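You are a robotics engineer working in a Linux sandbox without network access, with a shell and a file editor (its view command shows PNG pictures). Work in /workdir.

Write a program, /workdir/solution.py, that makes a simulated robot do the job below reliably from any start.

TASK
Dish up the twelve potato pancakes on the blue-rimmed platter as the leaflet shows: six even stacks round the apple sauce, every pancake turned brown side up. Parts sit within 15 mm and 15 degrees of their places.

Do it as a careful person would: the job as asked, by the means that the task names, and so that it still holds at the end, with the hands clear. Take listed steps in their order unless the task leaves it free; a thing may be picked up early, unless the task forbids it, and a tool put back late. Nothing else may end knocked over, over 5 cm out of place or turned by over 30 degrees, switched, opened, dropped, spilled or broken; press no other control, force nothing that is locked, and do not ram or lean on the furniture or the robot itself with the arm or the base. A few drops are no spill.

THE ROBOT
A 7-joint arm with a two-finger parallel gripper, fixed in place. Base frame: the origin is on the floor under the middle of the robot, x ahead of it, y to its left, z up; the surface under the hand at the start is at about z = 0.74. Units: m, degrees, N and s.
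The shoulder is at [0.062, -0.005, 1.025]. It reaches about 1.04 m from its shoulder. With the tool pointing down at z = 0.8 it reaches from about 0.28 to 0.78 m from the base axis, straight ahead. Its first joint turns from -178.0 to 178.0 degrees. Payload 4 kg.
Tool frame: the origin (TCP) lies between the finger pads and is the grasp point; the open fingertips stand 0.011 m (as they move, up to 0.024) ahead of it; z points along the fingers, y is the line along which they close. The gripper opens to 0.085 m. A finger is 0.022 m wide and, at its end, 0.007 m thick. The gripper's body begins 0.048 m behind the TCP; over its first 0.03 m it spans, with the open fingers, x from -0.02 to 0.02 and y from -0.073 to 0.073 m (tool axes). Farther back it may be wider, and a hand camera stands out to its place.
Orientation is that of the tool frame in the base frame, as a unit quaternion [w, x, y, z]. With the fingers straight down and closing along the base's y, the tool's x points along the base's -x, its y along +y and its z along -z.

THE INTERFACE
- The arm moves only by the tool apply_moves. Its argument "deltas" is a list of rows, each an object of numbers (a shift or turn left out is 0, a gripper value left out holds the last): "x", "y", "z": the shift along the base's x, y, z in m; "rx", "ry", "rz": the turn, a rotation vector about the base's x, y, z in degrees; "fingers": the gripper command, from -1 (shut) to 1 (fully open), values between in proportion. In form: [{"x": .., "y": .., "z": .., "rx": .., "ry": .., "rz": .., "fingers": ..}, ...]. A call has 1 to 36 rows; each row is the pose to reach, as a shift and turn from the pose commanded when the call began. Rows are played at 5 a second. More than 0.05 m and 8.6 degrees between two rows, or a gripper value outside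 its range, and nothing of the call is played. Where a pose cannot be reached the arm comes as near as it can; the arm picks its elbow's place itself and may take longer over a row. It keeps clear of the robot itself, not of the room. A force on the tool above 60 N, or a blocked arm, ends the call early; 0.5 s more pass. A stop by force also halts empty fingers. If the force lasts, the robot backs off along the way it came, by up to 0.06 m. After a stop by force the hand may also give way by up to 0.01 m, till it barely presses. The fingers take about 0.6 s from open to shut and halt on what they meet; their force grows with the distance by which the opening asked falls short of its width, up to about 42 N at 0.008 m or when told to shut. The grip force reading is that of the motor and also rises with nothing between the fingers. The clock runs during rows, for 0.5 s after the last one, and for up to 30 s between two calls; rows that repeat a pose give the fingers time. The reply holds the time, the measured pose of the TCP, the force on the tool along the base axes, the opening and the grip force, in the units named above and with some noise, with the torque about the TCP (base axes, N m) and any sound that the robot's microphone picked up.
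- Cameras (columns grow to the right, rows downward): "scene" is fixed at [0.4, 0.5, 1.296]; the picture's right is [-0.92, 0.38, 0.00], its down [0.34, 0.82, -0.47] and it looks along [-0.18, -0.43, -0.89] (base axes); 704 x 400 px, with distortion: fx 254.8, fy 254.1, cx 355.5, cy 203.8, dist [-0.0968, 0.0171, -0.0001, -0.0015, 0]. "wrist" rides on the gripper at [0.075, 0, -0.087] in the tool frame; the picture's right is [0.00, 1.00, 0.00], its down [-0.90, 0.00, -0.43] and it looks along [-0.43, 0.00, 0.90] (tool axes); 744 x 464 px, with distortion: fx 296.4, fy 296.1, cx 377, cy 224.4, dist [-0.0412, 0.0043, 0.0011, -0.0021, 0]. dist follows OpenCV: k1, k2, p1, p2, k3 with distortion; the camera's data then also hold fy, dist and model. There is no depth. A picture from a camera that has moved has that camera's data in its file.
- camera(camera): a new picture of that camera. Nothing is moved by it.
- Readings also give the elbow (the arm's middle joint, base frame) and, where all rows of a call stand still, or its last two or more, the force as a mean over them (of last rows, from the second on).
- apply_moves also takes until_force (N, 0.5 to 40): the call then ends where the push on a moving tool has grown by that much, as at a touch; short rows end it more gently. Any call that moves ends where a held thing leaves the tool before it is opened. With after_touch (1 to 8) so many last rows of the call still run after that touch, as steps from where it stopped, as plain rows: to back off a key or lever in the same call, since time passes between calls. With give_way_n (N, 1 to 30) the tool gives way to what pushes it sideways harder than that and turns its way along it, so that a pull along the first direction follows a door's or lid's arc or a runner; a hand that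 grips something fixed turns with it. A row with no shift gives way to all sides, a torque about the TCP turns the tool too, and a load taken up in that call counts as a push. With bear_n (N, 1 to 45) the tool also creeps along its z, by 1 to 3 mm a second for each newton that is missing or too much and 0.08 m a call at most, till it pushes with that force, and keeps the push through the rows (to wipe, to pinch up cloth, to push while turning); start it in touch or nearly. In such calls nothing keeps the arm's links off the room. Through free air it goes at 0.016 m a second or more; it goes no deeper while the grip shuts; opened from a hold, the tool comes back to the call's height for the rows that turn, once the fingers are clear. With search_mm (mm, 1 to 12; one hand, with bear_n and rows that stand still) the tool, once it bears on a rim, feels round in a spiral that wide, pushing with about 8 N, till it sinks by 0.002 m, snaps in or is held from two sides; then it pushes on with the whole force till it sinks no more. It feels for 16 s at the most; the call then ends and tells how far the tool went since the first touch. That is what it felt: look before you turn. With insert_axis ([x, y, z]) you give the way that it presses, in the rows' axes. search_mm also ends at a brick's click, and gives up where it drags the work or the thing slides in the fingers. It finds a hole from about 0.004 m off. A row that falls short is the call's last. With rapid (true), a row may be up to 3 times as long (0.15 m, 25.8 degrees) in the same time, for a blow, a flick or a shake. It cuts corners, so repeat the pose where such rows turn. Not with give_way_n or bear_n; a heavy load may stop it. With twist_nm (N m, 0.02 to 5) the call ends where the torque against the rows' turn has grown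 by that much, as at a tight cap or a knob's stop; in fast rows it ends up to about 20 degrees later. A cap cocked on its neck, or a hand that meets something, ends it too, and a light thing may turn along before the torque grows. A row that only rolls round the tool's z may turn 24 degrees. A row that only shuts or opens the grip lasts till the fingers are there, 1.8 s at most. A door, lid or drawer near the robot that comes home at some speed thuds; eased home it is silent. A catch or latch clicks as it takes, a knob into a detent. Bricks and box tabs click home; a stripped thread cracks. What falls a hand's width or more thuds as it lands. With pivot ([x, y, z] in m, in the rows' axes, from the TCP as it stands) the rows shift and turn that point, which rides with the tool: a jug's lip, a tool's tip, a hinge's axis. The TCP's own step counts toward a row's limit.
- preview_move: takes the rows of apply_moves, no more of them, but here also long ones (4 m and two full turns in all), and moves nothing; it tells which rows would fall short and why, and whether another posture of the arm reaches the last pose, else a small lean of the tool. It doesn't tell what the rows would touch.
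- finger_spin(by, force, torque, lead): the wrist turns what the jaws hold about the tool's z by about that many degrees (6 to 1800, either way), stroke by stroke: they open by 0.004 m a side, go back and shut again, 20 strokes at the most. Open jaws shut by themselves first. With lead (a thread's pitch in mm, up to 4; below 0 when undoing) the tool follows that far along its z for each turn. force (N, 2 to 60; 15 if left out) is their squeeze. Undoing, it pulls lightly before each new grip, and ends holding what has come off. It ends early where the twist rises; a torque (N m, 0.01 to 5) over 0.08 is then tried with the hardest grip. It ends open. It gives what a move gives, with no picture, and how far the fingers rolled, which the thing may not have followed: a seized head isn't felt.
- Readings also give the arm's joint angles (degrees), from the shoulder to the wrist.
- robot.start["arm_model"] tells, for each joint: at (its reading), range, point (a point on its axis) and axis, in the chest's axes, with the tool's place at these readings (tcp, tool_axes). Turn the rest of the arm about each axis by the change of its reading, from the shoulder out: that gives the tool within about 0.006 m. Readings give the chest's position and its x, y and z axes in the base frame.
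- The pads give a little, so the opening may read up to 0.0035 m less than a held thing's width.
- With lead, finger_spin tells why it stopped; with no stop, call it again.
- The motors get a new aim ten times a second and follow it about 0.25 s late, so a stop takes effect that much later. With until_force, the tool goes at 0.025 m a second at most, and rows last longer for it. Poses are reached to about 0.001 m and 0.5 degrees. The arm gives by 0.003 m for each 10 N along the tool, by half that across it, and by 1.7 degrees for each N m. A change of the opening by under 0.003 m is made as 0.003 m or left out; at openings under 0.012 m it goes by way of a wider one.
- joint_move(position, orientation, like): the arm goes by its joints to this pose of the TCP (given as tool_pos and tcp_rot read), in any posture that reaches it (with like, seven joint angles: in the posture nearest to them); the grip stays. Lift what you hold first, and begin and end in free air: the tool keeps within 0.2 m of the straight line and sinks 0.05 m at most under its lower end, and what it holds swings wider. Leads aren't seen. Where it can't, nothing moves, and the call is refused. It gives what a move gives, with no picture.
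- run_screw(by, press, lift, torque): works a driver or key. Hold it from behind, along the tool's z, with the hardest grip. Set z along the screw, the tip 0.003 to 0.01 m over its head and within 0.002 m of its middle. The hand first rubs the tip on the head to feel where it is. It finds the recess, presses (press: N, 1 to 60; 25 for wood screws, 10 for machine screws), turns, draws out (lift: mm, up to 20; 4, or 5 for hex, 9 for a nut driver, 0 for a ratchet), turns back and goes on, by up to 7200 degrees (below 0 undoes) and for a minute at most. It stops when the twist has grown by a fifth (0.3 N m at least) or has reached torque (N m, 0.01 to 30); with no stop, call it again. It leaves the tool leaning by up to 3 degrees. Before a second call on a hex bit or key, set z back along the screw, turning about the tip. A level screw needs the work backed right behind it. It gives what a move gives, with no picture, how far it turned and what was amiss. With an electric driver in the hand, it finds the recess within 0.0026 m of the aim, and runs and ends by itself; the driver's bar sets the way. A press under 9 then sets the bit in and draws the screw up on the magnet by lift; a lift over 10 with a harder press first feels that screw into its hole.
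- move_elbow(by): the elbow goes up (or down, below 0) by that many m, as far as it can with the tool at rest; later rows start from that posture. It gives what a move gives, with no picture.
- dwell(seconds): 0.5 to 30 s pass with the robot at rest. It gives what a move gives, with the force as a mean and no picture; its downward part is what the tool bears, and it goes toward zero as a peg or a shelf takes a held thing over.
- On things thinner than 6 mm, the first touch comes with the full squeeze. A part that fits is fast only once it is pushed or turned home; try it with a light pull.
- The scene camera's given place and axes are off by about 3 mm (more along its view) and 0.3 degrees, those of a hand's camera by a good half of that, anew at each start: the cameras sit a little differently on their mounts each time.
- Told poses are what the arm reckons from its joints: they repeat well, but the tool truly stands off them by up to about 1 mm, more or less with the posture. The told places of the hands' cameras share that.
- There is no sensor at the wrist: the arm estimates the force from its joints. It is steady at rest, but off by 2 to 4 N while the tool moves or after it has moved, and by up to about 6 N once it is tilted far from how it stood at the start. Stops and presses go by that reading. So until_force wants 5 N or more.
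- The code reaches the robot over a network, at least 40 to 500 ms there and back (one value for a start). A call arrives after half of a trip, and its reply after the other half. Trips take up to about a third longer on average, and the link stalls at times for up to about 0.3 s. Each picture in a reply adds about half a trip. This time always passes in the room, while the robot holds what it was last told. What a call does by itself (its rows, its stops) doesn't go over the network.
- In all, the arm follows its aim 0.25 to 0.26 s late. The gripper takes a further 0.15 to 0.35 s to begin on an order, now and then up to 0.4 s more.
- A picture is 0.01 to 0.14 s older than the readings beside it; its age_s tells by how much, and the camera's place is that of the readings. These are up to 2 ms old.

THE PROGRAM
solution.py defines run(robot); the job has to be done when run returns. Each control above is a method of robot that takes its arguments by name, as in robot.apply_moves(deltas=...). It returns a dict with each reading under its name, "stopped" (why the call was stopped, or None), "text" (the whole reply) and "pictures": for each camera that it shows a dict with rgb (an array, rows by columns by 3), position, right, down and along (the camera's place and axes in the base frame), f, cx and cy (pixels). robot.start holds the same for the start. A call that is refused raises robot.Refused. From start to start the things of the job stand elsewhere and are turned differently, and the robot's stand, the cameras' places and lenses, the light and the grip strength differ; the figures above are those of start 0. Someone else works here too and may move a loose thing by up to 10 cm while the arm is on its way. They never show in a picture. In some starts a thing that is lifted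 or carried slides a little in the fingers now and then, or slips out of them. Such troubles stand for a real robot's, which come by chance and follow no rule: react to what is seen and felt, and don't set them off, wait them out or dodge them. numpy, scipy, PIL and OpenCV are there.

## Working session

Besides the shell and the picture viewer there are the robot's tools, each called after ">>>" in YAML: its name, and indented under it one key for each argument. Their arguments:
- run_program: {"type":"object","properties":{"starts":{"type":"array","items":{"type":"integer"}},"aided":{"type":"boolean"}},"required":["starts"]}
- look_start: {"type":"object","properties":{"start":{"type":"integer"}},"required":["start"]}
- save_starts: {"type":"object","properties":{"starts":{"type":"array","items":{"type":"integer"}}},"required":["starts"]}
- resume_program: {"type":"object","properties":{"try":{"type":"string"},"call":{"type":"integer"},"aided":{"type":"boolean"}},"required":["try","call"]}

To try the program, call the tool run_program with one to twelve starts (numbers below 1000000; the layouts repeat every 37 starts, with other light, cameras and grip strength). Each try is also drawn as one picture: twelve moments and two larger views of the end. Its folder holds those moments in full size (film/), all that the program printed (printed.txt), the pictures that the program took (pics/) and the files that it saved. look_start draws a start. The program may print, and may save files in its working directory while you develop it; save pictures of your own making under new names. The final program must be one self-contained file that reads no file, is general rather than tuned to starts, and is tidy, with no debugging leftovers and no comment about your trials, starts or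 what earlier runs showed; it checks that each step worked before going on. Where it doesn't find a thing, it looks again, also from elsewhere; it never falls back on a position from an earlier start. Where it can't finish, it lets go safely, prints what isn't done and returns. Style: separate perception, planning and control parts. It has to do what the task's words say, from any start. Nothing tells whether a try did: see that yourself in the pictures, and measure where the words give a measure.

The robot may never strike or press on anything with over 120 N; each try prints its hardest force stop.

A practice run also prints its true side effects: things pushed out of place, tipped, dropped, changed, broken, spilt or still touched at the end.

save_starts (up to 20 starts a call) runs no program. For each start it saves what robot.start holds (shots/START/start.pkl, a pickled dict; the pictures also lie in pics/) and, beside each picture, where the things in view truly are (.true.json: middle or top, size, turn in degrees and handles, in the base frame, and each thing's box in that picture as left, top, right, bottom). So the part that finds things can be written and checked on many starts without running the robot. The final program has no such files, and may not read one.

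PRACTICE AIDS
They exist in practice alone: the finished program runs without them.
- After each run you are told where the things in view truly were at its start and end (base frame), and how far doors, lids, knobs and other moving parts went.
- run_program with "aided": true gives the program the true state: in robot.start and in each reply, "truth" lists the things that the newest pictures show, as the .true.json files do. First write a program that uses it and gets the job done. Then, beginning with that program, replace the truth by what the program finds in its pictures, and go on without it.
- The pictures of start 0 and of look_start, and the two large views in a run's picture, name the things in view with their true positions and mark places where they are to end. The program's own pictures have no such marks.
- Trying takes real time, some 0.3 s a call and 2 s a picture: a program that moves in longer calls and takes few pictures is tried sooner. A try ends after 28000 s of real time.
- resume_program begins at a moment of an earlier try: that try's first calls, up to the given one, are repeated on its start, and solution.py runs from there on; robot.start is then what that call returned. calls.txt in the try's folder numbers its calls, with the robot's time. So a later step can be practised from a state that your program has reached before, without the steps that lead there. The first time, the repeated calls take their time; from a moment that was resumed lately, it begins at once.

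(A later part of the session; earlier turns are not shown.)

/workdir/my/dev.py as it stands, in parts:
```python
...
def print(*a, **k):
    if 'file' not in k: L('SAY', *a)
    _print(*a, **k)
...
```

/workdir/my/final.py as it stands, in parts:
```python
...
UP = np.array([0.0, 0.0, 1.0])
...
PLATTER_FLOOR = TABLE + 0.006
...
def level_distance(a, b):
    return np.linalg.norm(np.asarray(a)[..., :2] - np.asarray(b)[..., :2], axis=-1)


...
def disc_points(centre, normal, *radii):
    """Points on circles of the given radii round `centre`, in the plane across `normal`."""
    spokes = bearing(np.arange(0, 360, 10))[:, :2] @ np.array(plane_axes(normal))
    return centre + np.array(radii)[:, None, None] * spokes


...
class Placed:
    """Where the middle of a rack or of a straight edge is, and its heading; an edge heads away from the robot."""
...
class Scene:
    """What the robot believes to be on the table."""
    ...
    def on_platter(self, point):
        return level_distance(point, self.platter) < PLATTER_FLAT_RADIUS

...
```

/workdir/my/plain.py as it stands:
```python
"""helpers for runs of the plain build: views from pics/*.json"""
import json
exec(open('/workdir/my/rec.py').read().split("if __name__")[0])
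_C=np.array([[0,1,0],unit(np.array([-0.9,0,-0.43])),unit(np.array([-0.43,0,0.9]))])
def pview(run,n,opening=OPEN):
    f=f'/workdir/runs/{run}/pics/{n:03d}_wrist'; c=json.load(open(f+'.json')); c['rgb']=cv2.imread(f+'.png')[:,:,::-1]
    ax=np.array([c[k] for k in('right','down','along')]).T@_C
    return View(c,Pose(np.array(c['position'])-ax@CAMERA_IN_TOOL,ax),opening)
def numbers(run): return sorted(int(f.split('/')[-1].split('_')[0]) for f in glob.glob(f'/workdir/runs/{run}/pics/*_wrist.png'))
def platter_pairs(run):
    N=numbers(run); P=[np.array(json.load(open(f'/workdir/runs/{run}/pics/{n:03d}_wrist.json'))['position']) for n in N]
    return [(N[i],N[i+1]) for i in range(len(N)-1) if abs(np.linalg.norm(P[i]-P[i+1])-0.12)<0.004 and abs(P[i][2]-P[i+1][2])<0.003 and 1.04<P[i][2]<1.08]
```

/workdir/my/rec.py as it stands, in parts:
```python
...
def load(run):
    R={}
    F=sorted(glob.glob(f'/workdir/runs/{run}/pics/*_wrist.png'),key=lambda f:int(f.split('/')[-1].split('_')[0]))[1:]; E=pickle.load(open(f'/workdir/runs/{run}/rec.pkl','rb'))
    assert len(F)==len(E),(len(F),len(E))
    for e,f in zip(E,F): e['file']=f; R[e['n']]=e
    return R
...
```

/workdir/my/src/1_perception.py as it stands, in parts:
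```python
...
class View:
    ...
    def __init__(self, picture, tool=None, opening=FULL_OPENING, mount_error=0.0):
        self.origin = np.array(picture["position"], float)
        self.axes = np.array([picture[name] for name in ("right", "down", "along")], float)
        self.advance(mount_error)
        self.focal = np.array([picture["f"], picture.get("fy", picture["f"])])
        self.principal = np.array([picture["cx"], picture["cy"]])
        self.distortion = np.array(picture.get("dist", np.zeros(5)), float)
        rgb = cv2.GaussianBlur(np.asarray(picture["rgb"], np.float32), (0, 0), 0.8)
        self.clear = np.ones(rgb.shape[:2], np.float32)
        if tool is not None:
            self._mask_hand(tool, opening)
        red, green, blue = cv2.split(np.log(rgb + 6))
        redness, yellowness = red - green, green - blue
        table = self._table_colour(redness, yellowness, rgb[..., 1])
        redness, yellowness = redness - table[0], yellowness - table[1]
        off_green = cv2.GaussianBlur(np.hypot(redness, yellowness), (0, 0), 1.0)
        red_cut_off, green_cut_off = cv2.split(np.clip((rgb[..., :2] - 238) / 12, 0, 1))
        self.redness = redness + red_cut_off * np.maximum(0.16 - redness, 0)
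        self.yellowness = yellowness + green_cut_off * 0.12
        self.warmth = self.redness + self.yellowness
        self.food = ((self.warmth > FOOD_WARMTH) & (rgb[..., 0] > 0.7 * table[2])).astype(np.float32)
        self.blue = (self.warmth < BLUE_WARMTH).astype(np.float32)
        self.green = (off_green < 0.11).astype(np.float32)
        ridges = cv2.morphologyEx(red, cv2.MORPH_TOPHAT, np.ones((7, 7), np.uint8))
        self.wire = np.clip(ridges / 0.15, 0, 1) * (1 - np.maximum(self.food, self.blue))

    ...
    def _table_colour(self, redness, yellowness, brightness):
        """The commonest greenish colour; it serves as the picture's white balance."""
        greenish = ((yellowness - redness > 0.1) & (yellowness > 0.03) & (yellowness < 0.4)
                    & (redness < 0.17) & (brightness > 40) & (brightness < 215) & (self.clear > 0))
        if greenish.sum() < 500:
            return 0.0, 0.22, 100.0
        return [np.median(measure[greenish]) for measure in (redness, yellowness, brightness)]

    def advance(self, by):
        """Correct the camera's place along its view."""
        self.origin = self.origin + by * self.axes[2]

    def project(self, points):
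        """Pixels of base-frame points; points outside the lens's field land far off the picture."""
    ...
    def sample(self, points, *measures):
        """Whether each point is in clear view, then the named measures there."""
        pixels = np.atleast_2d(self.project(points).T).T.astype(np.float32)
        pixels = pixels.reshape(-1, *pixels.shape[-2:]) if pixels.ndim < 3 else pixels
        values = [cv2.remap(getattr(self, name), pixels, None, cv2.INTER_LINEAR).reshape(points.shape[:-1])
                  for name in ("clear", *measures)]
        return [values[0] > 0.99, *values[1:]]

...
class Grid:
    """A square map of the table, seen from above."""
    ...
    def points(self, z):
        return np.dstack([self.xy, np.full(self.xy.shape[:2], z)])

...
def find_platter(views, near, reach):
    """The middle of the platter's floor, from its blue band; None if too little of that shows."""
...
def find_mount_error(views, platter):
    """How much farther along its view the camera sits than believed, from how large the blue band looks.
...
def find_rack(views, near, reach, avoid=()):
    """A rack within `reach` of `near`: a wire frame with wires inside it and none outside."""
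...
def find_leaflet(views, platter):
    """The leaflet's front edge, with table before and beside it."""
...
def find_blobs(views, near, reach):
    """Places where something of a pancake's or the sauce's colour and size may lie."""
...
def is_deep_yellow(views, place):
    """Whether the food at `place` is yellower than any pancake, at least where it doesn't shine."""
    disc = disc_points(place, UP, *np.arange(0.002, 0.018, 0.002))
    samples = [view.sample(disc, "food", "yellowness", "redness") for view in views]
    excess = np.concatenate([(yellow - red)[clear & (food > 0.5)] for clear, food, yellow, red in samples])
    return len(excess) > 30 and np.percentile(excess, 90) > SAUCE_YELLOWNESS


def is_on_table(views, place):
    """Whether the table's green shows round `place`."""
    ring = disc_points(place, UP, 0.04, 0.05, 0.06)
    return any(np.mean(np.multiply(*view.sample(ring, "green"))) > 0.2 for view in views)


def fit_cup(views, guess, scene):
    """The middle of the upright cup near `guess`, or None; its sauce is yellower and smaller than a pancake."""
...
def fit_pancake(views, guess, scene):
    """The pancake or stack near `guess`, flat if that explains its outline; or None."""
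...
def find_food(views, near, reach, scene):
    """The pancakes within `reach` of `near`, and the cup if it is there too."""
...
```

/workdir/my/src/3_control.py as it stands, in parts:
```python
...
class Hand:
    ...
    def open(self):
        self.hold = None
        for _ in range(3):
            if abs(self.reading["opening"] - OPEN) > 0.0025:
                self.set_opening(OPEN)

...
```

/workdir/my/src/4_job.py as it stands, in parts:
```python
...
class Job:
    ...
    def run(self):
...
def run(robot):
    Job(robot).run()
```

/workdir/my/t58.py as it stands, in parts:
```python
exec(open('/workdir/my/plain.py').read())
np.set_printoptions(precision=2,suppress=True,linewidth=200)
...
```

>>> run_program:
  starts: [58,63,68,38,39,40]

```text
start 58: the program ran to its end; ended at 821 s after 407 calls; force stops 0; side effects: none; picture: runs/022_start58/film.png
truly, at the start (base frame, m): round platter middle [0.423, 0.281, 0.748], turned -44.0 degrees; apple sauce cup middle [0.634, 0.331, 0.76], turned -40.0 degrees; fried potato pancake middle [0.059, 0.493, 0.757], turned 69.0 degrees; fried potato pancake middle [0.151, 0.37, 0.764], turned -5.0 degrees; fried potato pancake middle [0.166, 0.497, 0.764], turned 42.0 degrees; fried potato pancake middle [0.221, 0.426, 0.764], turned 89.0 degrees; fried potato pancake middle [0.276, 0.604, 0.757], turned 26.0 degrees; fried potato pancake middle [0.292, 0.482, 0.764], turned -177.0 degrees; fried potato pancake middle [0.502, 0.058, 0.764], turned -127.0 degrees; fried potato pancake middle [0.685, 0.132, 0.764], turned 122.0 degrees; fried potato pancake middle [0.57, 0.118, 0.764], turned -33.0 degrees; fried potato pancake middle [0.629, 0.05, 0.764], turned 14.0 degrees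; fried potato pancake middle [0.605, 0.201, 0.764], turned -136.0 degrees; fried potato pancake middle [0.774, 0.051, 0.746], turned -38.0 degrees; draining rack middle [0.193, 0.461, 0.749], turned -52.0 degrees; pancake platter leaflet middle [0.653, 0.598, 0.873], turned -44.0 degrees
truly, at the end (base frame, m): round platter middle [0.423, 0.281, 0.748], turned -44.0 degrees; apple sauce cup middle [0.423, 0.283, 0.766], turned -30.0 degrees; fried potato pancake middle [0.443, 0.361, 0.764], turned 4.0 degrees; fried potato pancake middle [0.345, 0.261, 0.764], turned -49.0 degrees; fried potato pancake middle [0.5, 0.304, 0.764], turned 60.0 degrees; fried potato pancake middle [0.366, 0.339, 0.752], turned 60.0 degrees; fried potato pancake middle [0.444, 0.361, 0.752], turned -101.0 degrees; fried potato pancake middle [0.368, 0.339, 0.764], turned -77.0 degrees; fried potato pancake middle [0.483, 0.228, 0.764], turned 130.0 degrees; fried potato pancake middle [0.404, 0.203, 0.752], turned 156.0 degrees; fried potato pancake middle [0.483, 0.226, 0.752], turned -4.0 degrees; fried potato pancake middle [0.404, 0.204, 0.764], turned 44.0 degrees; fried potato pancake middle [0.501, 0.304, 0.752], turned -126.0 degrees; fried potato pancake middle [0.347, 0.261, 0.752], turned -159.0 degrees; draining rack middle [0.6, 0.084, 0.749], turned -49.0 degrees; draining rack middle [0.194, 0.461, 0.749], turned -52.0 degrees
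Done: six stacks round the apple sauce.

start 63: the program ran to its end; ended at 1328 s after 584 calls; force stops 0; side effects: none; picture: runs/022_start63/film.png
truly, at the start (base frame, m): round platter middle [0.475, 0.242, 0.748], turned 58.0 degrees; apple sauce cup middle [0.711, 0.317, 0.76], turned -44.0 degrees; fried potato pancake middle [0.122, 0.439, 0.76], turned 10.0 degrees; fried potato pancake middle [0.256, 0.373, 0.764], turned -1.0 degrees; fried potato pancake middle [0.263, 0.5, 0.764], turned 46.0 degrees; fried potato pancake middle [0.323, 0.433, 0.764], turned 93.0 degrees; fried potato pancake middle [0.318, 0.578, 0.764], turned 13.0 degrees; fried potato pancake middle [0.39, 0.493, 0.764], turned -173.0 degrees; fried potato pancake middle [0.594, 0.049, 0.764], turned -123.0 degrees; fried potato pancake middle [0.758, -0.047, 0.746], turned -153.0 degrees; fried potato pancake middle [0.624, 0.161, 0.758], turned -137.0 degrees; fried potato pancake middle [0.721, 0.049, 0.764], turned 18.0 degrees; fried potato pancake middle [0.755, 0.219, 0.761], turned -149.0 degrees; fried potato pancake middle [0.804, 0.107, 0.764], turned -54.0 degrees; draining rack middle [0.689, 0.081, 0.749], turned -45.0 degrees
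truly, at the end (base frame, m): round platter middle [0.475, 0.242, 0.748], turned 58.0 degrees; apple sauce cup middle [0.472, 0.243, 0.766], turned 25.0 degrees; fried potato pancake middle [0.396, 0.219, 0.752], turned 9.0 degrees; fried potato pancake middle [0.454, 0.161, 0.764], turned 109.0 degrees; fried potato pancake middle [0.396, 0.219, 0.764], turned 54.0 degrees; fried potato pancake middle [0.414, 0.297, 0.764], turned 63.0 degrees; fried potato pancake middle [0.493, 0.317, 0.764], turned 73.0 degrees; fried potato pancake middle [0.552, 0.262, 0.764], turned 55.0 degrees; fried potato pancake middle [0.414, 0.298, 0.752], turned -23.0 degrees; fried potato pancake middle [0.454, 0.161, 0.752], turned 148.0 degrees; fried potato pancake middle [0.533, 0.184, 0.752], turned -146.0 degrees; fried potato pancake middle [0.532, 0.182, 0.764], turned 1.0 degrees; fried potato pancake middle [0.494, 0.317, 0.752], turned 116.0 degrees; fried potato pancake middle [0.549, 0.263, 0.752], turned 68.0 degrees; draining rack middle [0.689, 0.081, 0.749], turned -45.0 degrees; draining rack middle [0.293, 0.466, 0.749], turned -48.0 degrees
Looking again, because the load slipped out of the fingers.
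Looking again, because the thing to take is not where it was seen.
Looking again, because the load slipped out of the fingers.
Looking again, because the thing to take is not where it was seen.
Looking again, because a pancake is not where it was seen.
Looking again, because a pancake is not where it was seen.
Looking again, because a pancake is not where it was seen.
Done: six stacks round the apple sauce.

start 68: the program ran to its end; ended at 790 s after 407 calls; force stops 0; side effects: none; picture: runs/022_start68/film.png
truly, at the start (base frame, m): round platter middle [0.49, 0.265, 0.748], turned 53.0 degrees; apple sauce cup middle [0.722, 0.312, 0.76], turned -52.0 degrees; fried potato pancake middle [0.17, 0.458, 0.764], turned -55.0 degrees; fried potato pancake middle [0.221, 0.384, 0.764], turned -8.0 degrees; fried potato pancake middle [0.244, 0.509, 0.764], turned 39.0 degrees; fried potato pancake middle [0.295, 0.435, 0.764], turned 86.0 degrees; fried potato pancake middle [0.32, 0.608, 0.764], turned -50.0 degrees; fried potato pancake middle [0.369, 0.487, 0.764], turned 180.0 degrees; fried potato pancake middle [0.572, 0.058, 0.764], turned -123.0 degrees; fried potato pancake middle [0.736, -0.066, 0.746], turned -74.0 degrees; fried potato pancake middle [0.593, 0.159, 0.763], turned 53.0 degrees; fried potato pancake middle [0.699, 0.059, 0.764], turned 18.0 degrees; fried potato pancake middle [0.698, 0.186, 0.764], turned 65.0 degrees; fried potato pancake middle [0.801, 0.131, 0.764], turned 143.0 degrees; draining rack middle [0.27, 0.472, 0.749], turned -55.0 degrees
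truly, at the end (base frame, m): round platter middle [0.49, 0.265, 0.748], turned 53.0 degrees; apple sauce cup middle [0.492, 0.265, 0.766], turned 18.0 degrees; fried potato pancake middle [0.412, 0.244, 0.752], turned -116.0 degrees; fried potato pancake middle [0.511, 0.343, 0.764], turned 109.0 degrees; fried potato pancake middle [0.413, 0.244, 0.764], turned 49.0 degrees; fried potato pancake middle [0.433, 0.322, 0.752], turned 55.0 degrees; fried potato pancake middle [0.512, 0.343, 0.752], turned -71.0 degrees; fried potato pancake middle [0.434, 0.323, 0.764], turned -85.0 degrees; fried potato pancake middle [0.473, 0.187, 0.764], turned -37.0 degrees; fried potato pancake middle [0.548, 0.211, 0.764], turned -64.0 degrees; fried potato pancake middle [0.548, 0.209, 0.752], turned 53.0 degrees; fried potato pancake middle [0.567, 0.286, 0.764], turned 6.0 degrees; fried potato pancake middle [0.567, 0.285, 0.752], turned 75.0 degrees; fried potato pancake middle [0.472, 0.189, 0.752], turned 51.0 degrees; draining rack middle [0.667, 0.09, 0.749], turned -45.0 degrees; draining rack middle [0.27, 0.472, 0.749], turned -55.0 degrees
Done: six stacks round the apple sauce.

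start 38: the program ran to its end; ended at 828 s after 431 calls; force stops 0; side effects: none; picture: runs/022_start38/film.png
truly, at the start (base frame, m): round platter middle [0.444, 0.299, 0.748], turned -46.0 degrees; apple sauce cup middle [0.647, 0.315, 0.76], turned -45.0 degrees; fried potato pancake middle [0.118, 0.452, 0.764], turned -64.0 degrees; fried potato pancake middle [0.236, 0.404, 0.764], turned 19.0 degrees; fried potato pancake middle [0.2, 0.526, 0.764], turned 66.0 degrees; fried potato pancake middle [0.279, 0.483, 0.764], turned 113.0 degrees; fried potato pancake middle [0.243, 0.605, 0.764], turned 160.0 degrees; fried potato pancake middle [0.322, 0.562, 0.764], turned -153.0 degrees; fried potato pancake middle [0.553, 0.08, 0.764], turned -126.0 degrees; fried potato pancake middle [0.614, 0.013, 0.764], turned -79.0 degrees; fried potato pancake middle [0.619, 0.141, 0.764], turned -32.0 degrees; fried potato pancake middle [0.68, 0.074, 0.764], turned 15.0 degrees; fried potato pancake middle [0.696, 0.22, 0.764], turned 75.0 degrees; fried potato pancake middle [0.797, 0.132, 0.764], turned -111.0 degrees; draining rack middle [0.24, 0.504, 0.749], turned -28.0 degrees
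truly, at the end (base frame, m): round platter middle [0.444, 0.299, 0.748], turned -46.0 degrees; apple sauce cup middle [0.444, 0.3, 0.766], turned -35.0 degrees; fried potato pancake middle [0.367, 0.275, 0.752], turned -114.0 degrees; fried potato pancake middle [0.385, 0.356, 0.764], turned 101.0 degrees; fried potato pancake middle [0.368, 0.274, 0.764], turned 23.0 degrees; fried potato pancake middle [0.386, 0.356, 0.752], turned 123.0 degrees; fried potato pancake middle [0.465, 0.377, 0.752], turned 128.0 degrees; fried potato pancake middle [0.466, 0.378, 0.764], turned -98.0 degrees; fried potato pancake middle [0.427, 0.218, 0.764], turned 167.0 degrees; fried potato pancake middle [0.426, 0.22, 0.752], turned -19.0 degrees; fried potato pancake middle [0.502, 0.242, 0.752], turned -3.0 degrees; fried potato pancake middle [0.524, 0.319, 0.764], turned 29.0 degrees; fried potato pancake middle [0.523, 0.32, 0.752], turned 86.0 degrees; fried potato pancake middle [0.504, 0.241, 0.764], turned -151.0 degrees; draining rack middle [0.65, 0.107, 0.749], turned -48.0 degrees; draining rack middle [0.24, 0.504, 0.749], turned -28.0 degrees
Looking again, because the load slipped out of the fingers.
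Done: six stacks round the apple sauce.

start 39: the program ran to its end; ended at 1017 s after 562 calls; force stops 0; side effects: none; picture: runs/022_start39/film.png
truly, at the start (base frame, m): round platter middle [0.511, 0.293, 0.748], turned 54.0 degrees; apple sauce cup middle [0.739, 0.368, 0.76], turned -43.0 degrees; fried potato pancake middle [0.14, 0.447, 0.758], turned 57.0 degrees; fried potato pancake middle [0.289, 0.4, 0.764], turned 9.0 degrees; fried potato pancake middle [0.272, 0.526, 0.764], turned 56.0 degrees; fried potato pancake middle [0.344, 0.471, 0.764], turned 103.0 degrees; fried potato pancake middle [0.338, 0.633, 0.764], turned -81.0 degrees; fried potato pancake middle [0.399, 0.542, 0.764], turned -163.0 degrees; fried potato pancake middle [0.626, 0.091, 0.764], turned -124.0 degrees; fried potato pancake middle [0.689, 0.026, 0.764], turned -77.0 degrees; fried potato pancake middle [0.691, 0.153, 0.764], turned -30.0 degrees; fried potato pancake middle [0.753, 0.089, 0.764], turned 17.0 degrees; fried potato pancake middle [0.756, 0.216, 0.764], turned 64.0 degrees; fried potato pancake middle [0.881, 0.069, 0.746], turned 57.0 degrees; draining rack middle [0.308, 0.498, 0.749], turned -38.0 degrees
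truly, at the end (base frame, m): round platter middle [0.511, 0.293, 0.748], turned 54.0 degrees; apple sauce cup middle [0.512, 0.292, 0.766], turned 38.0 degrees; fried potato pancake middle [0.491, 0.215, 0.764], turned -44.0 degrees; fried potato pancake middle [0.449, 0.351, 0.764], turned 98.0 degrees; fried potato pancake middle [0.435, 0.271, 0.764], turned 19.0 degrees; fried potato pancake middle [0.453, 0.35, 0.752], turned 64.0 degrees; fried potato pancake middle [0.534, 0.375, 0.752], turned -99.0 degrees; fried potato pancake middle [0.534, 0.374, 0.764], turned -111.0 degrees; fried potato pancake middle [0.435, 0.271, 0.752], turned 174.0 degrees; fried potato pancake middle [0.492, 0.214, 0.752], turned -19.0 degrees; fried potato pancake middle [0.57, 0.237, 0.752], turned -2.0 degrees; fried potato pancake middle [0.571, 0.236, 0.764], turned 17.0 degrees; fried potato pancake middle [0.592, 0.316, 0.752], turned 74.0 degrees; fried potato pancake middle [0.593, 0.314, 0.764], turned 69.0 degrees; draining rack middle [0.722, 0.121, 0.749], turned -46.0 degrees; draining rack middle [0.309, 0.498, 0.749], turned -38.0 degrees
Looking again, because the load slipped out of the fingers.
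Looking again, because the load slipped out of the fingers.
Looking again, because the load slipped out of the fingers.
Looking again, because the load slipped out of the fingers.
Done: six stacks round the apple sauce.

start 40: the program ran to its end; ended at 912 s after 434 calls; force stops 0; side effects: none; picture: runs/022_start40/film.png
truly, at the start (base frame, m): round platter middle [0.496, 0.298, 0.748], turned -47.0 degrees; apple sauce cup middle [0.718, 0.315, 0.76], turned -45.0 degrees; fried potato pancake middle [0.1, 0.47, 0.757], turned 1.0 degrees; fried potato pancake middle [0.233, 0.387, 0.764], turned -6.0 degrees; fried potato pancake middle [0.251, 0.513, 0.764], turned 41.0 degrees; fried potato pancake middle [0.305, 0.441, 0.764], turned 88.0 degrees; fried potato pancake middle [0.334, 0.646, 0.757], turned 8.0 degrees; fried potato pancake middle [0.377, 0.495, 0.764], turned -178.0 degrees; fried potato pancake middle [0.553, 0.028, 0.764], turned -121.0 degrees; fried potato pancake middle [0.75, 0.111, 0.764], turned -147.0 degrees; fried potato pancake middle [0.621, -0.087, 0.764], turned -48.0 degrees; fried potato pancake middle [0.68, 0.033, 0.764], turned 20.0 degrees; fried potato pancake middle [0.651, 0.157, 0.764], turned -29.0 degrees; fried potato pancake middle [0.814, 0.011, 0.746], turned 143.0 degrees; draining rack middle [0.278, 0.477, 0.749], turned -53.0 degrees; draining rack middle [0.647, 0.064, 0.749], turned -43.0 degrees
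truly, at the end (base frame, m): round platter middle [0.496, 0.298, 0.748], turned -47.0 degrees; apple sauce cup middle [0.496, 0.297, 0.766], turned 16.0 degrees; fried potato pancake middle [0.417, 0.277, 0.764], turned -149.0 degrees; fried potato pancake middle [0.517, 0.376, 0.764], turned 110.0 degrees; fried potato pancake middle [0.575, 0.318, 0.764], turned 45.0 degrees; fried potato pancake middle [0.439, 0.354, 0.752], turned 58.0 degrees; fried potato pancake middle [0.517, 0.375, 0.752], turned -138.0 degrees; fried potato pancake middle [0.438, 0.355, 0.764], turned -91.0 degrees; fried potato pancake middle [0.475, 0.22, 0.764], turned -29.0 degrees; fried potato pancake middle [0.575, 0.319, 0.752], turned -126.0 degrees; fried potato pancake middle [0.475, 0.22, 0.752], turned 102.0 degrees; fried potato pancake middle [0.553, 0.241, 0.764], turned 6.0 degrees; fried potato pancake middle [0.553, 0.24, 0.752], turned -19.0 degrees; fried potato pancake middle [0.417, 0.277, 0.752], turned 24.0 degrees; draining rack middle [0.647, 0.064, 0.749], turned -43.0 degrees; draining rack middle [0.278, 0.477, 0.749], turned -53.0 degrees
Looking again, because the thing to take is not where it was seen.
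Done: six stacks round the apple sauce.
```

```bash
cd /workdir; cp -r my/src my/src_022; ls runs/022_start63 | head -20; cat my/endview.py; python3 my/endview.py '022*'; cat runs/022_start63/printed.txt; head -5 runs/022_start63/calls.txt
```

```text
calls.txt
film
film.png
pics
printed.txt
solution.py
"""montage of the last platter picture of each run"""
import sys,glob,cv2,numpy as np
ims=[]
for d in sorted(sum([glob.glob('/workdir/runs/'+p) for p in sys.argv[1:]],[]),key=lambda d:int(d.split('start')[-1])):
    f=sorted(glob.glob(d+'/pics/*_wrist.png'),key=lambda f:int(f.split('/')[-1].split('_')[0]))[-1]
    im=cv2.imread(f)[0:360,120:520].copy(); cv2.putText(im,d.split('_')[-1],(5,20),0,0.7,(0,255,255),2); ims.append(cv2.resize(im,None,fx=0.85,fy=0.85,interpolation=cv2.INTER_AREA))
c=min(4,len(ims)) if len(ims)!=6 else 3
while len(ims)%c: ims.append(ims[0]*0)
cv2.imwrite('/workdir/my/m.png',np.vstack([np.hstack(ims[i:i+c]) for i in range(0,len(ims),c)]))
Looking again, because the load slipped out of the fingers.
Looking again, because the thing to take is not where it was seen.
Looking again, because the load slipped out of the fingers.
Looking again, because the thing to take is not where it was seen.
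Looking again, because a pancake is not where it was seen.
Looking again, because a pancake is not where it was seen.
Looking again, because a pancake is not where it was seen.
Done: six stacks round the apple sauce.
1 1.8 s apply_moves
2 6.9 s joint_move
3 11.8 s joint_move
4 12.1 s camera
5 14.5 s joint_move
```

View /workdir/my/m.png

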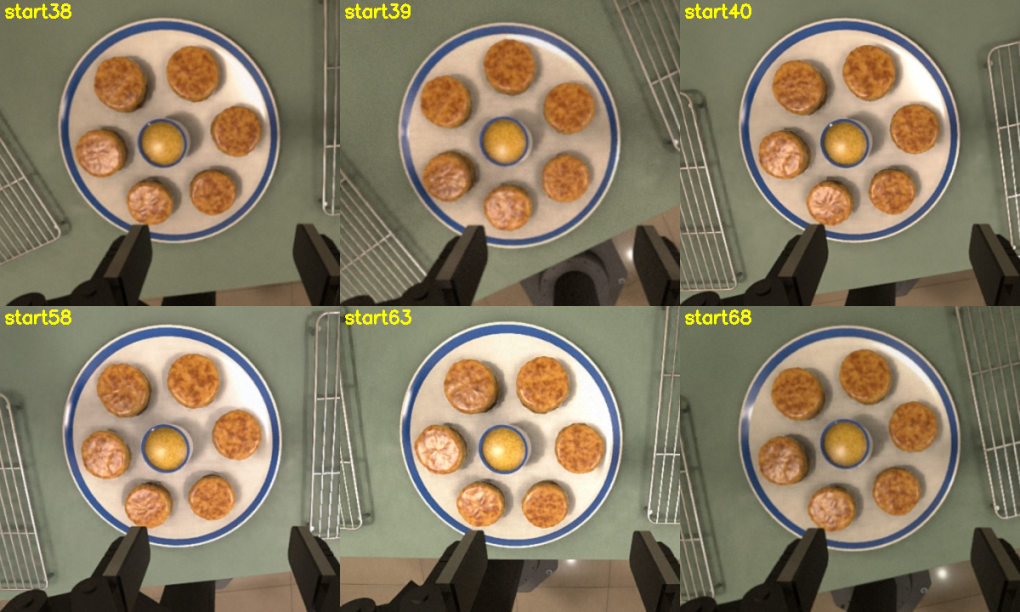

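```bash
cd /workdir; cat > my/ringview.py <<'EOF'
"""montage: for each run, the platter when the first ring was complete, and at the end (both views, glare taken out by the darker of the two)"""
import os
exec(open('/workdir/my/plain.py').read())
from multiprocessing import Pool
def top(V,pl,z):
    g=Grid(pl,0.14,0.00125); P=g.points(z); out=[]
    for v,im in V:
        px=v.project(P).astype(np.float32); a=cv2.remap(im,px,None,cv2.INTER_LINEAR).astype(float)
        a[v.sample(P)[0]==0]=255; out.append(a)
    return np.ascontiguousarray(np.minimum(*out)[::-1,::-1].astype(np.uint8))
def one(run):
    PP=platter_pairs(run); first=None
    for pair in PP[4:]:
        V=[pview(run,n) for n in pair]; pl=find_platter(V,[0.5,0.0],0.45)
        if pl is None: continue
        d=find_mount_error(V,pl); [v.advance(d) for v in V]
        found,c=find_food(V,pl,0.11,Scene(platter=pl))
        if len(found)==6: first=pair; break
    ims=[]
    for pair,z in ((first,0.758),(PP[-1],0.770)):
        V=[pview(run,n) for n in pair]; pl=find_platter(V,[0.5,0.0],0.45); d=find_mount_error(V,pl); [v.advance(d) for v in V]
        im=top([(v,cv2.imread(f'/workdir/runs/{run}/pics/{n:03d}_wrist.png')) for v,n in zip(V,pair)],pl,z)
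        cv2.putText(im,run.split('start')[-1],(3,16),0,0.55,(0,255,255),2); ims.append(im)
    return np.vstack(ims)
runs=[d.split('/')[-1] for p in sys.argv[1:] for d in sorted(glob.glob('/workdir/runs/'+p))]
with Pool(2) as p: ims=p.map(one,runs)
c=min(6,len(ims))
while len(ims)%c: ims.append(ims[0]*0)
cv2.imwrite('/workdir/my/m.png',np.vstack([np.hstack(ims[i:i+c]) for i in range(0,len(ims),c)]))
EOF
python3 my/ringview.py '022*'
```

```text
(no output)
```

View /workdir/my/m.png

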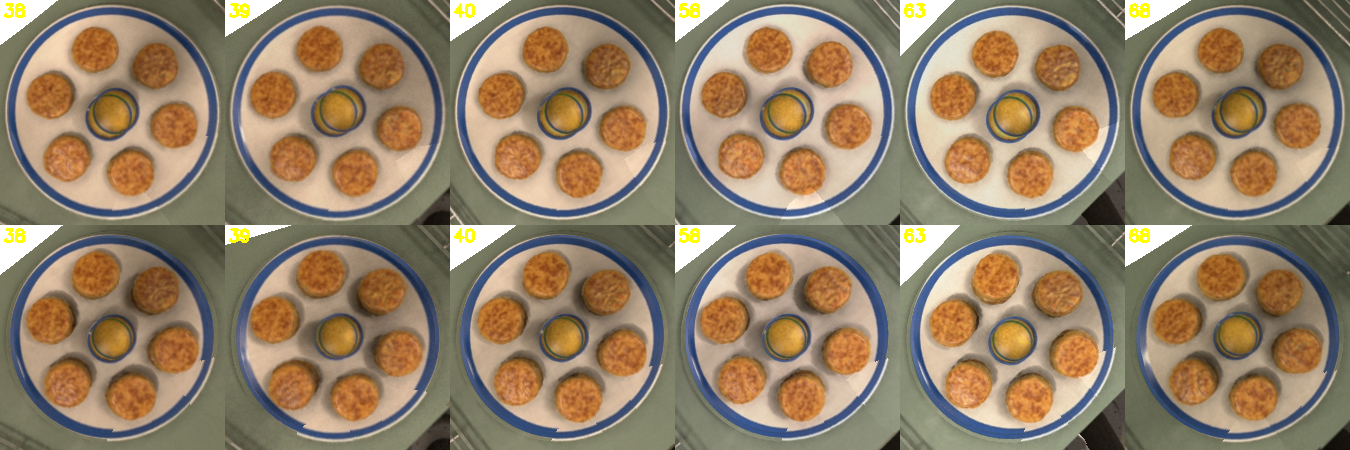

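View /workdir/runs/022_start63/film.png

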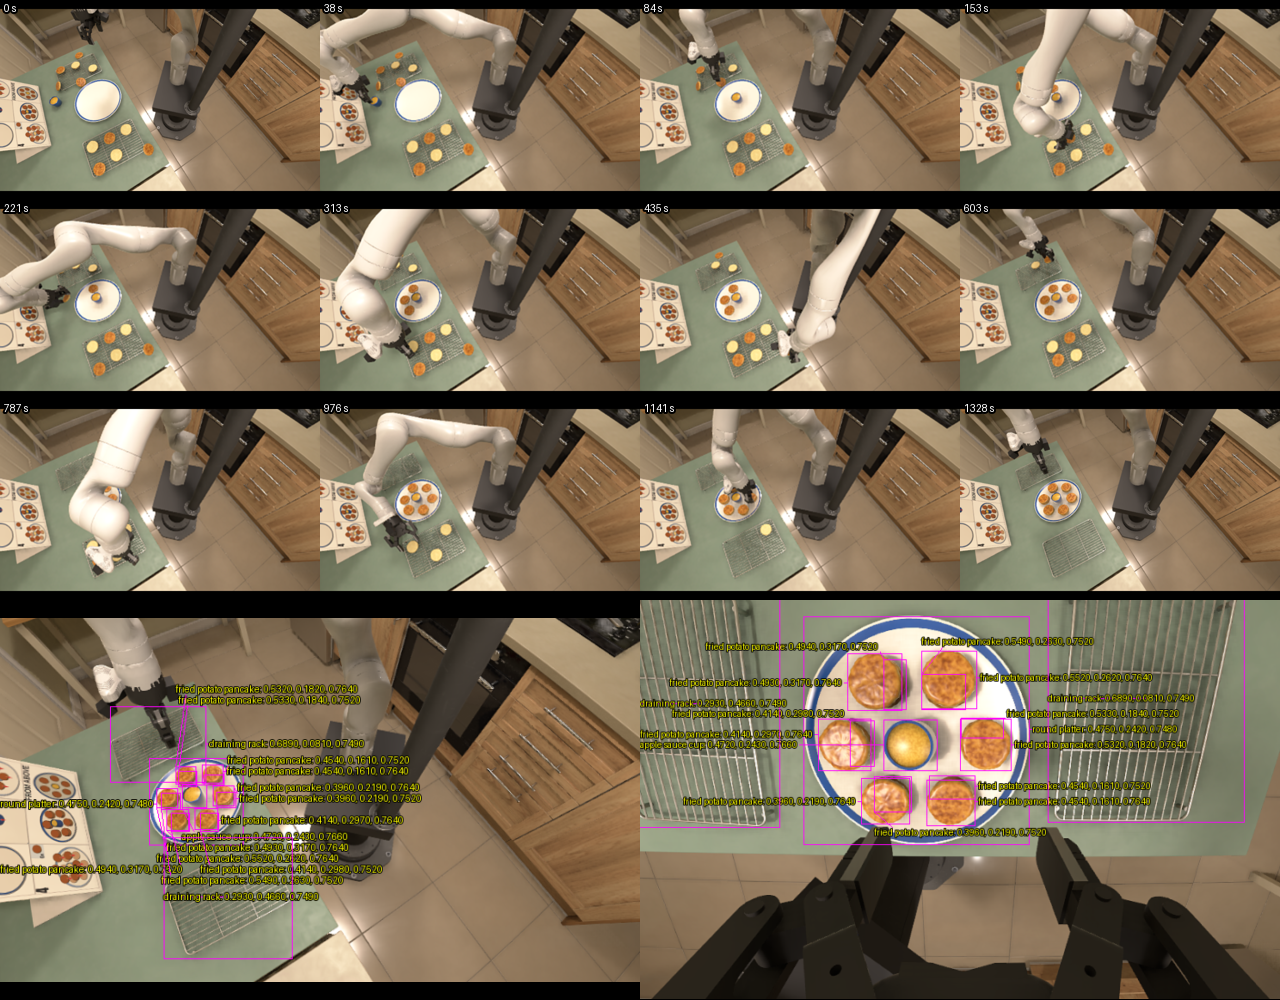

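```bash
cd /workdir; cat > my/surveys.py <<'EOF'
"""replay the surveys of a plain run"""
exec(open('/workdir/my/plain.py').read())
np.set_printoptions(precision=0,suppress=True,linewidth=200)
run=sys.argv[1]; N=numbers(run)[1:]
P={n:json.load(open(f'/workdir/runs/{run}/pics/{n:03d}_wrist.json')) for n in N}
T={int(l.split()[0]):l.split()[1] for l in open(f'/workdir/runs/{run}/calls.txt')}
G=[];cur=[]
for n in N:
    if P[n]['position'][2]>1.09: cur.append(n)
    else:
        if len(cur)>=5: G.append((cur,n))
        cur=[]
if len(cur)>=5: G.append((cur,None))
sc=Scene(); d=0
for g,nxt in G:
    V=[pview(run,n) for n in g]; pl=find_platter(V,[0.5,0.0],0.45); d=find_mount_error(V,pl); [v.advance(d) for v in V]
    sc.platter=find_platter(V,pl,0.02); sc.leaflet=sc.leaflet or find_leaflet(V,sc.platter); sc.racks=[]
    for _ in range(2):
        r=find_rack(V,sc.platter,0.45,[sc.platter]+[r.centre for r in sc.racks]); sc.racks+=[r] if r else []
    sc.pancakes,sc.cup=find_food(V,sc.platter,0.52,sc)
    off=[k for k in sc.pancakes if not sc.on_platter(k.centre)]
    print(g,T[g[0]],'total',sum(k.layers for k in sc.pancakes),'leaflet',sc.leaflet and (1000*sc.leaflet.centre,round(sc.leaflet.heading)))
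    print('    ','; '.join('%s %s t%.0f m%.2f v%d'%(1000*k.centre,'B' if k.brown_up else 'P',k.tilt,k.misfit,k.seen_by) for k in off))
EOF
python3 my/surveys.py 022_start63
```

```text
[5, 8, 11, 13, 16] 14.5 total 11 leaflet (array([768., 391., 740.]), 44)
     [757. -49. 746.] B t0 m0.20 v5; [720.  48. 764.] P t0 m0.16 v5; [390. 492. 764.] P t0 m0.13 v4; [318. 577. 764.] B t0 m0.13 v4; [622. 159. 758.] B t32 m0.12 v5; [802. 105. 764.] B t0 m0.13 v3; [593.  49. 764.] P t0 m0.18 v3; [322. 432. 764.] B t0 m0.16 v3; [263. 498. 764.] P t0 m0.19 v3; [255. 371. 764.] P t0 m0.13 v2; [754. 216. 761.] B t41 m0.11 v4
[95, 98, 100, 102, 104] 211.3 total 11 leaflet (array([768., 391., 740.]), 44)
     [757. -49. 746.] B t0 m0.15 v4; [720.  48. 764.] P t0 m0.18 v5; [390. 492. 764.] P t0 m0.17 v4; [593.  49. 764.] P t0 m0.14 v3; [318. 577. 764.] B t0 m0.08 v4; [322. 430. 764.] B t0 m0.13 v3; [803. 105. 764.] B t0 m0.11 v4; [263. 499. 764.] P t0 m0.15 v3; [753. 217. 761.] B t40 m0.07 v4; [122. 438. 759.] B t36 m0.08 v2
[174, 177, 179, 181, 183] 394.2 total 11 leaflet (array([768., 391., 740.]), 44)
     [757. -49. 746.] B t0 m0.15 v4; [720.  48. 764.] P t0 m0.17 v5; [593.  48. 764.] P t0 m0.21 v3; [322. 429. 764.] B t0 m0.11 v3; [263. 498. 764.] P t0 m0.22 v3; [338. 544. 764.] B t0 m0.11 v4; [389. 492. 764.] P t0 m0.23 v4; [122. 438. 759.] B t37 m0.08 v2
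[208, 210, 212, 214, 216] 474.2 total 11 leaflet (array([768., 391., 740.]), 44)
     [757. -49. 746.] B t0 m0.17 v4; [720.  48. 764.] P t0 m0.18 v5; [322. 430. 764.] B t0 m0.12 v3; [593.  48. 764.] P t0 m0.21 v3; [263. 498. 764.] P t0 m0.20 v3; [338. 542. 764.] B t0 m0.10 v4; [389. 492. 764.] P t0 m0.18 v4; [122. 438. 759.] B t36 m0.07 v2
[328, 330, 332, 334, 336] 760.1 total 11 leaflet (array([768., 391., 740.]), 44)
     [720.  48. 764.] P t0 m0.18 v5; [263. 498. 764.] P t0 m0.16 v3; [322. 430. 764.] B t0 m0.11 v3; [338. 542. 764.] B t0 m0.11 v4; [389. 492. 764.] P t0 m0.23 v4
[394, 396, 398, 400, 402] 902.9 total 11 leaflet (array([768., 391., 740.]), 44)
     [322. 430. 764.] B t0 m0.11 v3; [263. 499. 764.] P t0 m0.20 v3; [338. 542. 764.] B t0 m0.10 v4; [389. 492. 764.] P t0 m0.22 v4
[436, 438, 440, 442, 444] 1005.4 total 11 leaflet (array([768., 391., 740.]), 44)
     [263. 498. 764.] P t0 m0.24 v3; [338. 542. 764.] B t0 m0.11 v4; [389. 492. 764.] P t0 m0.19 v4
[565, 567, 569, 571, 573] 1288.7 total 11 leaflet (array([768., 391., 740.]), 44)
     
[579, 581, 583, 585, 588, 590, 592] 1318.1 total 12 leaflet (array([768., 391., 740.]), 44)
     [255. 371. 764.] P t0 m0.13 v3
```

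```bash
cd /workdir; ls runs/022_start63/pics/*_wrist.png | sed 's/.*\///;s/_wrist.png//' | sort -n | tail -25 | tr '\n' ' '; tail -3 runs/022_start63/calls.txt; grep -c camera runs/022_start63/calls.txt; ls runs/022_start63/pics/*_wrist.png | wc -l
python3 - <<'EOF'
exec(open('/workdir/my/plain.py').read())
run='022_start63'; ims=[]
for n in (11,13,16,100,102,104,569,571,573):
    im=cv2.imread(f'/workdir/runs/{run}/pics/{n:03d}_wrist.png'); v=pview(run,n); p=v.project(np.array([0.256,0.373,0.764])).astype(int)
    cv2.circle(im,tuple(map(int,p)),30,(0,0,255),1); cv2.putText(im,str(n),(5,25),0,0.9,(0,255,255),2); ims.append(cv2.resize(im,None,fx=0.6,fy=0.6,interpolation=cv2.INTER_AREA))
cv2.imwrite('/workdir/my/m.png',np.vstack([np.hstack(ims[i:i+3]) for i in (0,3,6)]))
EOF
```

```text
567 569 571 573 575 577 579 581 583 585 588 590 592 594 596 598 600 603 612 620 622 625 633 640 642 582 1323.9 s camera
583 1326.9 s apply_moves
584 1327.4 s camera
179
180
```

View /workdir/my/m.png

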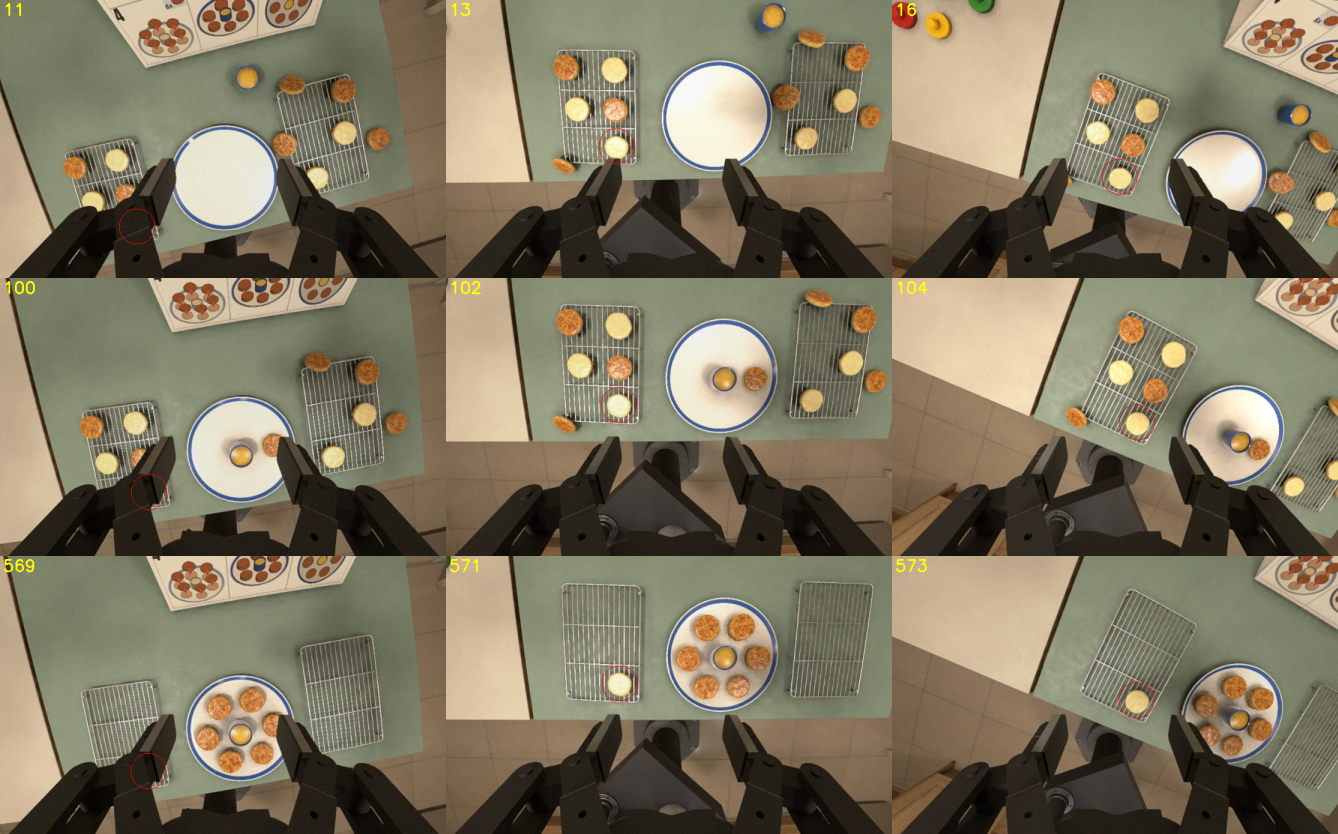

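```bash
cd /workdir; cat > my/why.py <<'EOF'
exec(open('/workdir/my/plain.py').read())
np.set_printoptions(precision=2,suppress=True,linewidth=200)
run='022_start63'; t=np.array([0.256,0.373,0.764]); pl=np.array([0.475,0.242,PLATTER_FLOOR])
S=[pview(run,n) for n in (5,8,11,13,16)]; d=find_mount_error(S,pl); print('d',d)
sc=Scene(platter=pl,cup=np.array([0.472,0.243,0.766]),racks=[Placed(np.array([0.293,0.466,0.74]),-48)])
def why(g):
    V=[pview(run,n) for n in g]; [v.advance(d) for v in V]
    B=[b for b in find_blobs(V,t,0.05)]
    print(g,'blobs',len(B))
    for b in B[:1]:
        k=fit_pancake(V,b,sc); print('   ',1000*(b-t),'table',is_on_table(V,b),'yellow',is_deep_yellow(V,b),'cup',fit_cup(V,b,sc),'cake',k and (1000*(k.centre-t),k.misfit,k.brown_up))
    for n,v in zip(g,V):
        c,f,y,r=v.sample(disc_points(t,UP,*np.arange(0.002,0.018,0.002)),'food','yellowness','redness')
        if c.any(): print('     ',n,'food %.2f'%f[c].mean(),'y-r p90 %.2f'%np.percentile((y-r)[c],90),'y %.2f r %.2f'%(np.median(y[c]),np.median(r[c])))
for g in ([5,8,11,13,16],[95,98,100,102,104],[565,567,569,571,573]): why(g)
N=numbers(run)
for a,b in zip(N,N[1:]):
    A,Bv=[json.load(open(f'/workdir/runs/{run}/pics/{n:03d}_wrist.json')) for n in (a,b)]
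    if abs(np.linalg.norm(np.subtract(A['position'],Bv['position']))-0.12)<0.004 and A['position'][2]<1.04:
        mid=(np.array(A['position'])+Bv['position'])/2
        if level_distance(mid,t)<0.1: print('PAIR',mid); why([a,b])
EOF
python3 my/why.py
```

```text
d 0.0013583992883083637
[5, 8, 11, 13, 16] blobs 2
    [-2. -4. -1.] table True yellow False cup None cake (array([-0.58, -1.69,  0.  ]), np.float64(0.12014290819000273), np.False_)
      13 food 0.58 y-r p90 -0.01 y 0.11 r 0.16
      16 food 1.00 y-r p90 0.07 y 0.19 r 0.14
[95, 98, 100, 102, 104] blobs 1
    [ 0. -2. -1.] table True yellow False cup None cake None
      102 food 0.00 y-r p90 -0.04 y 0.01 r 0.08
      104 food 1.00 y-r p90 0.06 y 0.22 r 0.16
[565, 567, 569, 571, 573] blobs 1
    [ 0. -2. -1.] table True yellow False cup None cake None
      571 food 0.00 y-r p90 -0.04 y 0.01 r 0.09
      573 food 1.00 y-r p90 0.08 y 0.22 r 0.16
PAIR [0.27 0.39 1.01]
[431, 434] blobs 1
    [ 0. -2. -1.] table True yellow False cup None cake None
      431 food 1.00 y-r p90 0.07 y 0.25 r 0.20
      434 food 0.01 y-r p90 0.04 y 0.01 r 0.05
PAIR [0.27 0.39 1.01]
[561, 563] blobs 1
    [ 0. -4. -1.] table True yellow False cup None cake None
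      561 food 1.00 y-r p90 0.07 y 0.25 r 0.20
      563 food 0.01 y-r p90 0.04 y 0.02 r 0.06
PAIR [0.25 0.46 1.  ]
[598, 600] blobs 2
    [ 0. -2. -1.] table True yellow False cup None cake (array([ 0.08, -1.51,  0.  ]), np.float64(0.15187902928869457), np.False_)
      598 food 1.00 y-r p90 0.05 y 0.22 r 0.20
      600 food 1.00 y-r p90 0.08 y 0.20 r 0.13
PAIR [0.23 0.43 1.01]
[620, 622] blobs 2
    [-32.  30.  -1.] table True yellow False cup None cake (array([-31.44,  30.27,   0.  ]), np.float64(0.08117318572196786), np.True_)
      620 food 0.03 y-r p90 0.02 y 0.01 r 0.02
      622 food 0.02 y-r p90 -0.01 y -0.02 r 0.02
```

```bash
cd /workdir; cat > /tmp/v.py <<'EOF'
exec(open('/workdir/my/plain.py').read())
np.set_printoptions(precision=2,suppress=True,linewidth=200)
run='022_start63'; t=np.array([0.256,0.373,0.764]); ims=[];ws=[]
for n in (13,102,104,431,434,563):
    im=cv2.imread(f'/workdir/runs/{run}/pics/{n:03d}_wrist.png'); v=pview(run,n); p=v.project(t).astype(int); r=int(0.05*296/np.linalg.norm(t-v.origin))
    c=im[p[1]-r:p[1]+r,p[0]-r:p[0]+r]; ims.append(cv2.resize(c,(220,220),interpolation=cv2.INTER_NEAREST))
    w=v.warmth[p[1]-r:p[1]+r,p[0]-r:p[0]+r]; ws.append(cv2.resize(cv2.applyColorMap(np.clip(w*255/0.6+60,0,255).astype(np.uint8),cv2.COLORMAP_JET),(220,220),interpolation=cv2.INTER_NEAREST))
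    k=r//3; core=im[p[1]-k:p[1]+k,p[0]-k:p[0]+k].reshape(-1,3)[:,::-1]
    rgb=cv2.GaussianBlur(im[:,:,::-1].astype(np.float32),(0,0),0.8); R,G,B=cv2.split(np.log(rgb+6))
    print(n,'core',np.percentile(core,[10,50,90],axis=0).astype(int).tolist(),'table',np.array(v._table_colour(R-G,G-B,rgb[...,1])),'max',np.percentile(im.reshape(-1,3),99.9,axis=0)[::-1])
cv2.imwrite('/workdir/my/m.png',np.vstack([np.hstack(ims),np.hstack(ws)]))
EOF
python3 /tmp/v.py
```

```text
13 core [[247, 240, 181], [251, 248, 201], [254, 252, 227]] table [ -0.04   0.19 140.59] max [254. 252. 249.]
102 core [[239, 238, 191], [242, 242, 207], [245, 245, 220]] table [ -0.04   0.19 136.35] max [246. 243. 237.]
104 core [[241, 208, 133], [252, 223, 145], [255, 232, 154]] table [ -0.04   0.19 147.25] max [255. 255. 251.]
431 core [[185, 154, 96], [209, 177, 112], [222, 192, 123]] table [ -0.03   0.19 127.  ] max [230. 224. 211.]
434 core [[234, 229, 169], [237, 235, 194], [239, 239, 219]] table [ -0.04   0.19 136.05] max [240. 238. 224.]
563 core [[236, 230, 169], [239, 237, 195], [242, 241, 222]] table [ -0.04   0.19 137.27] max [242. 240. 225.]
```

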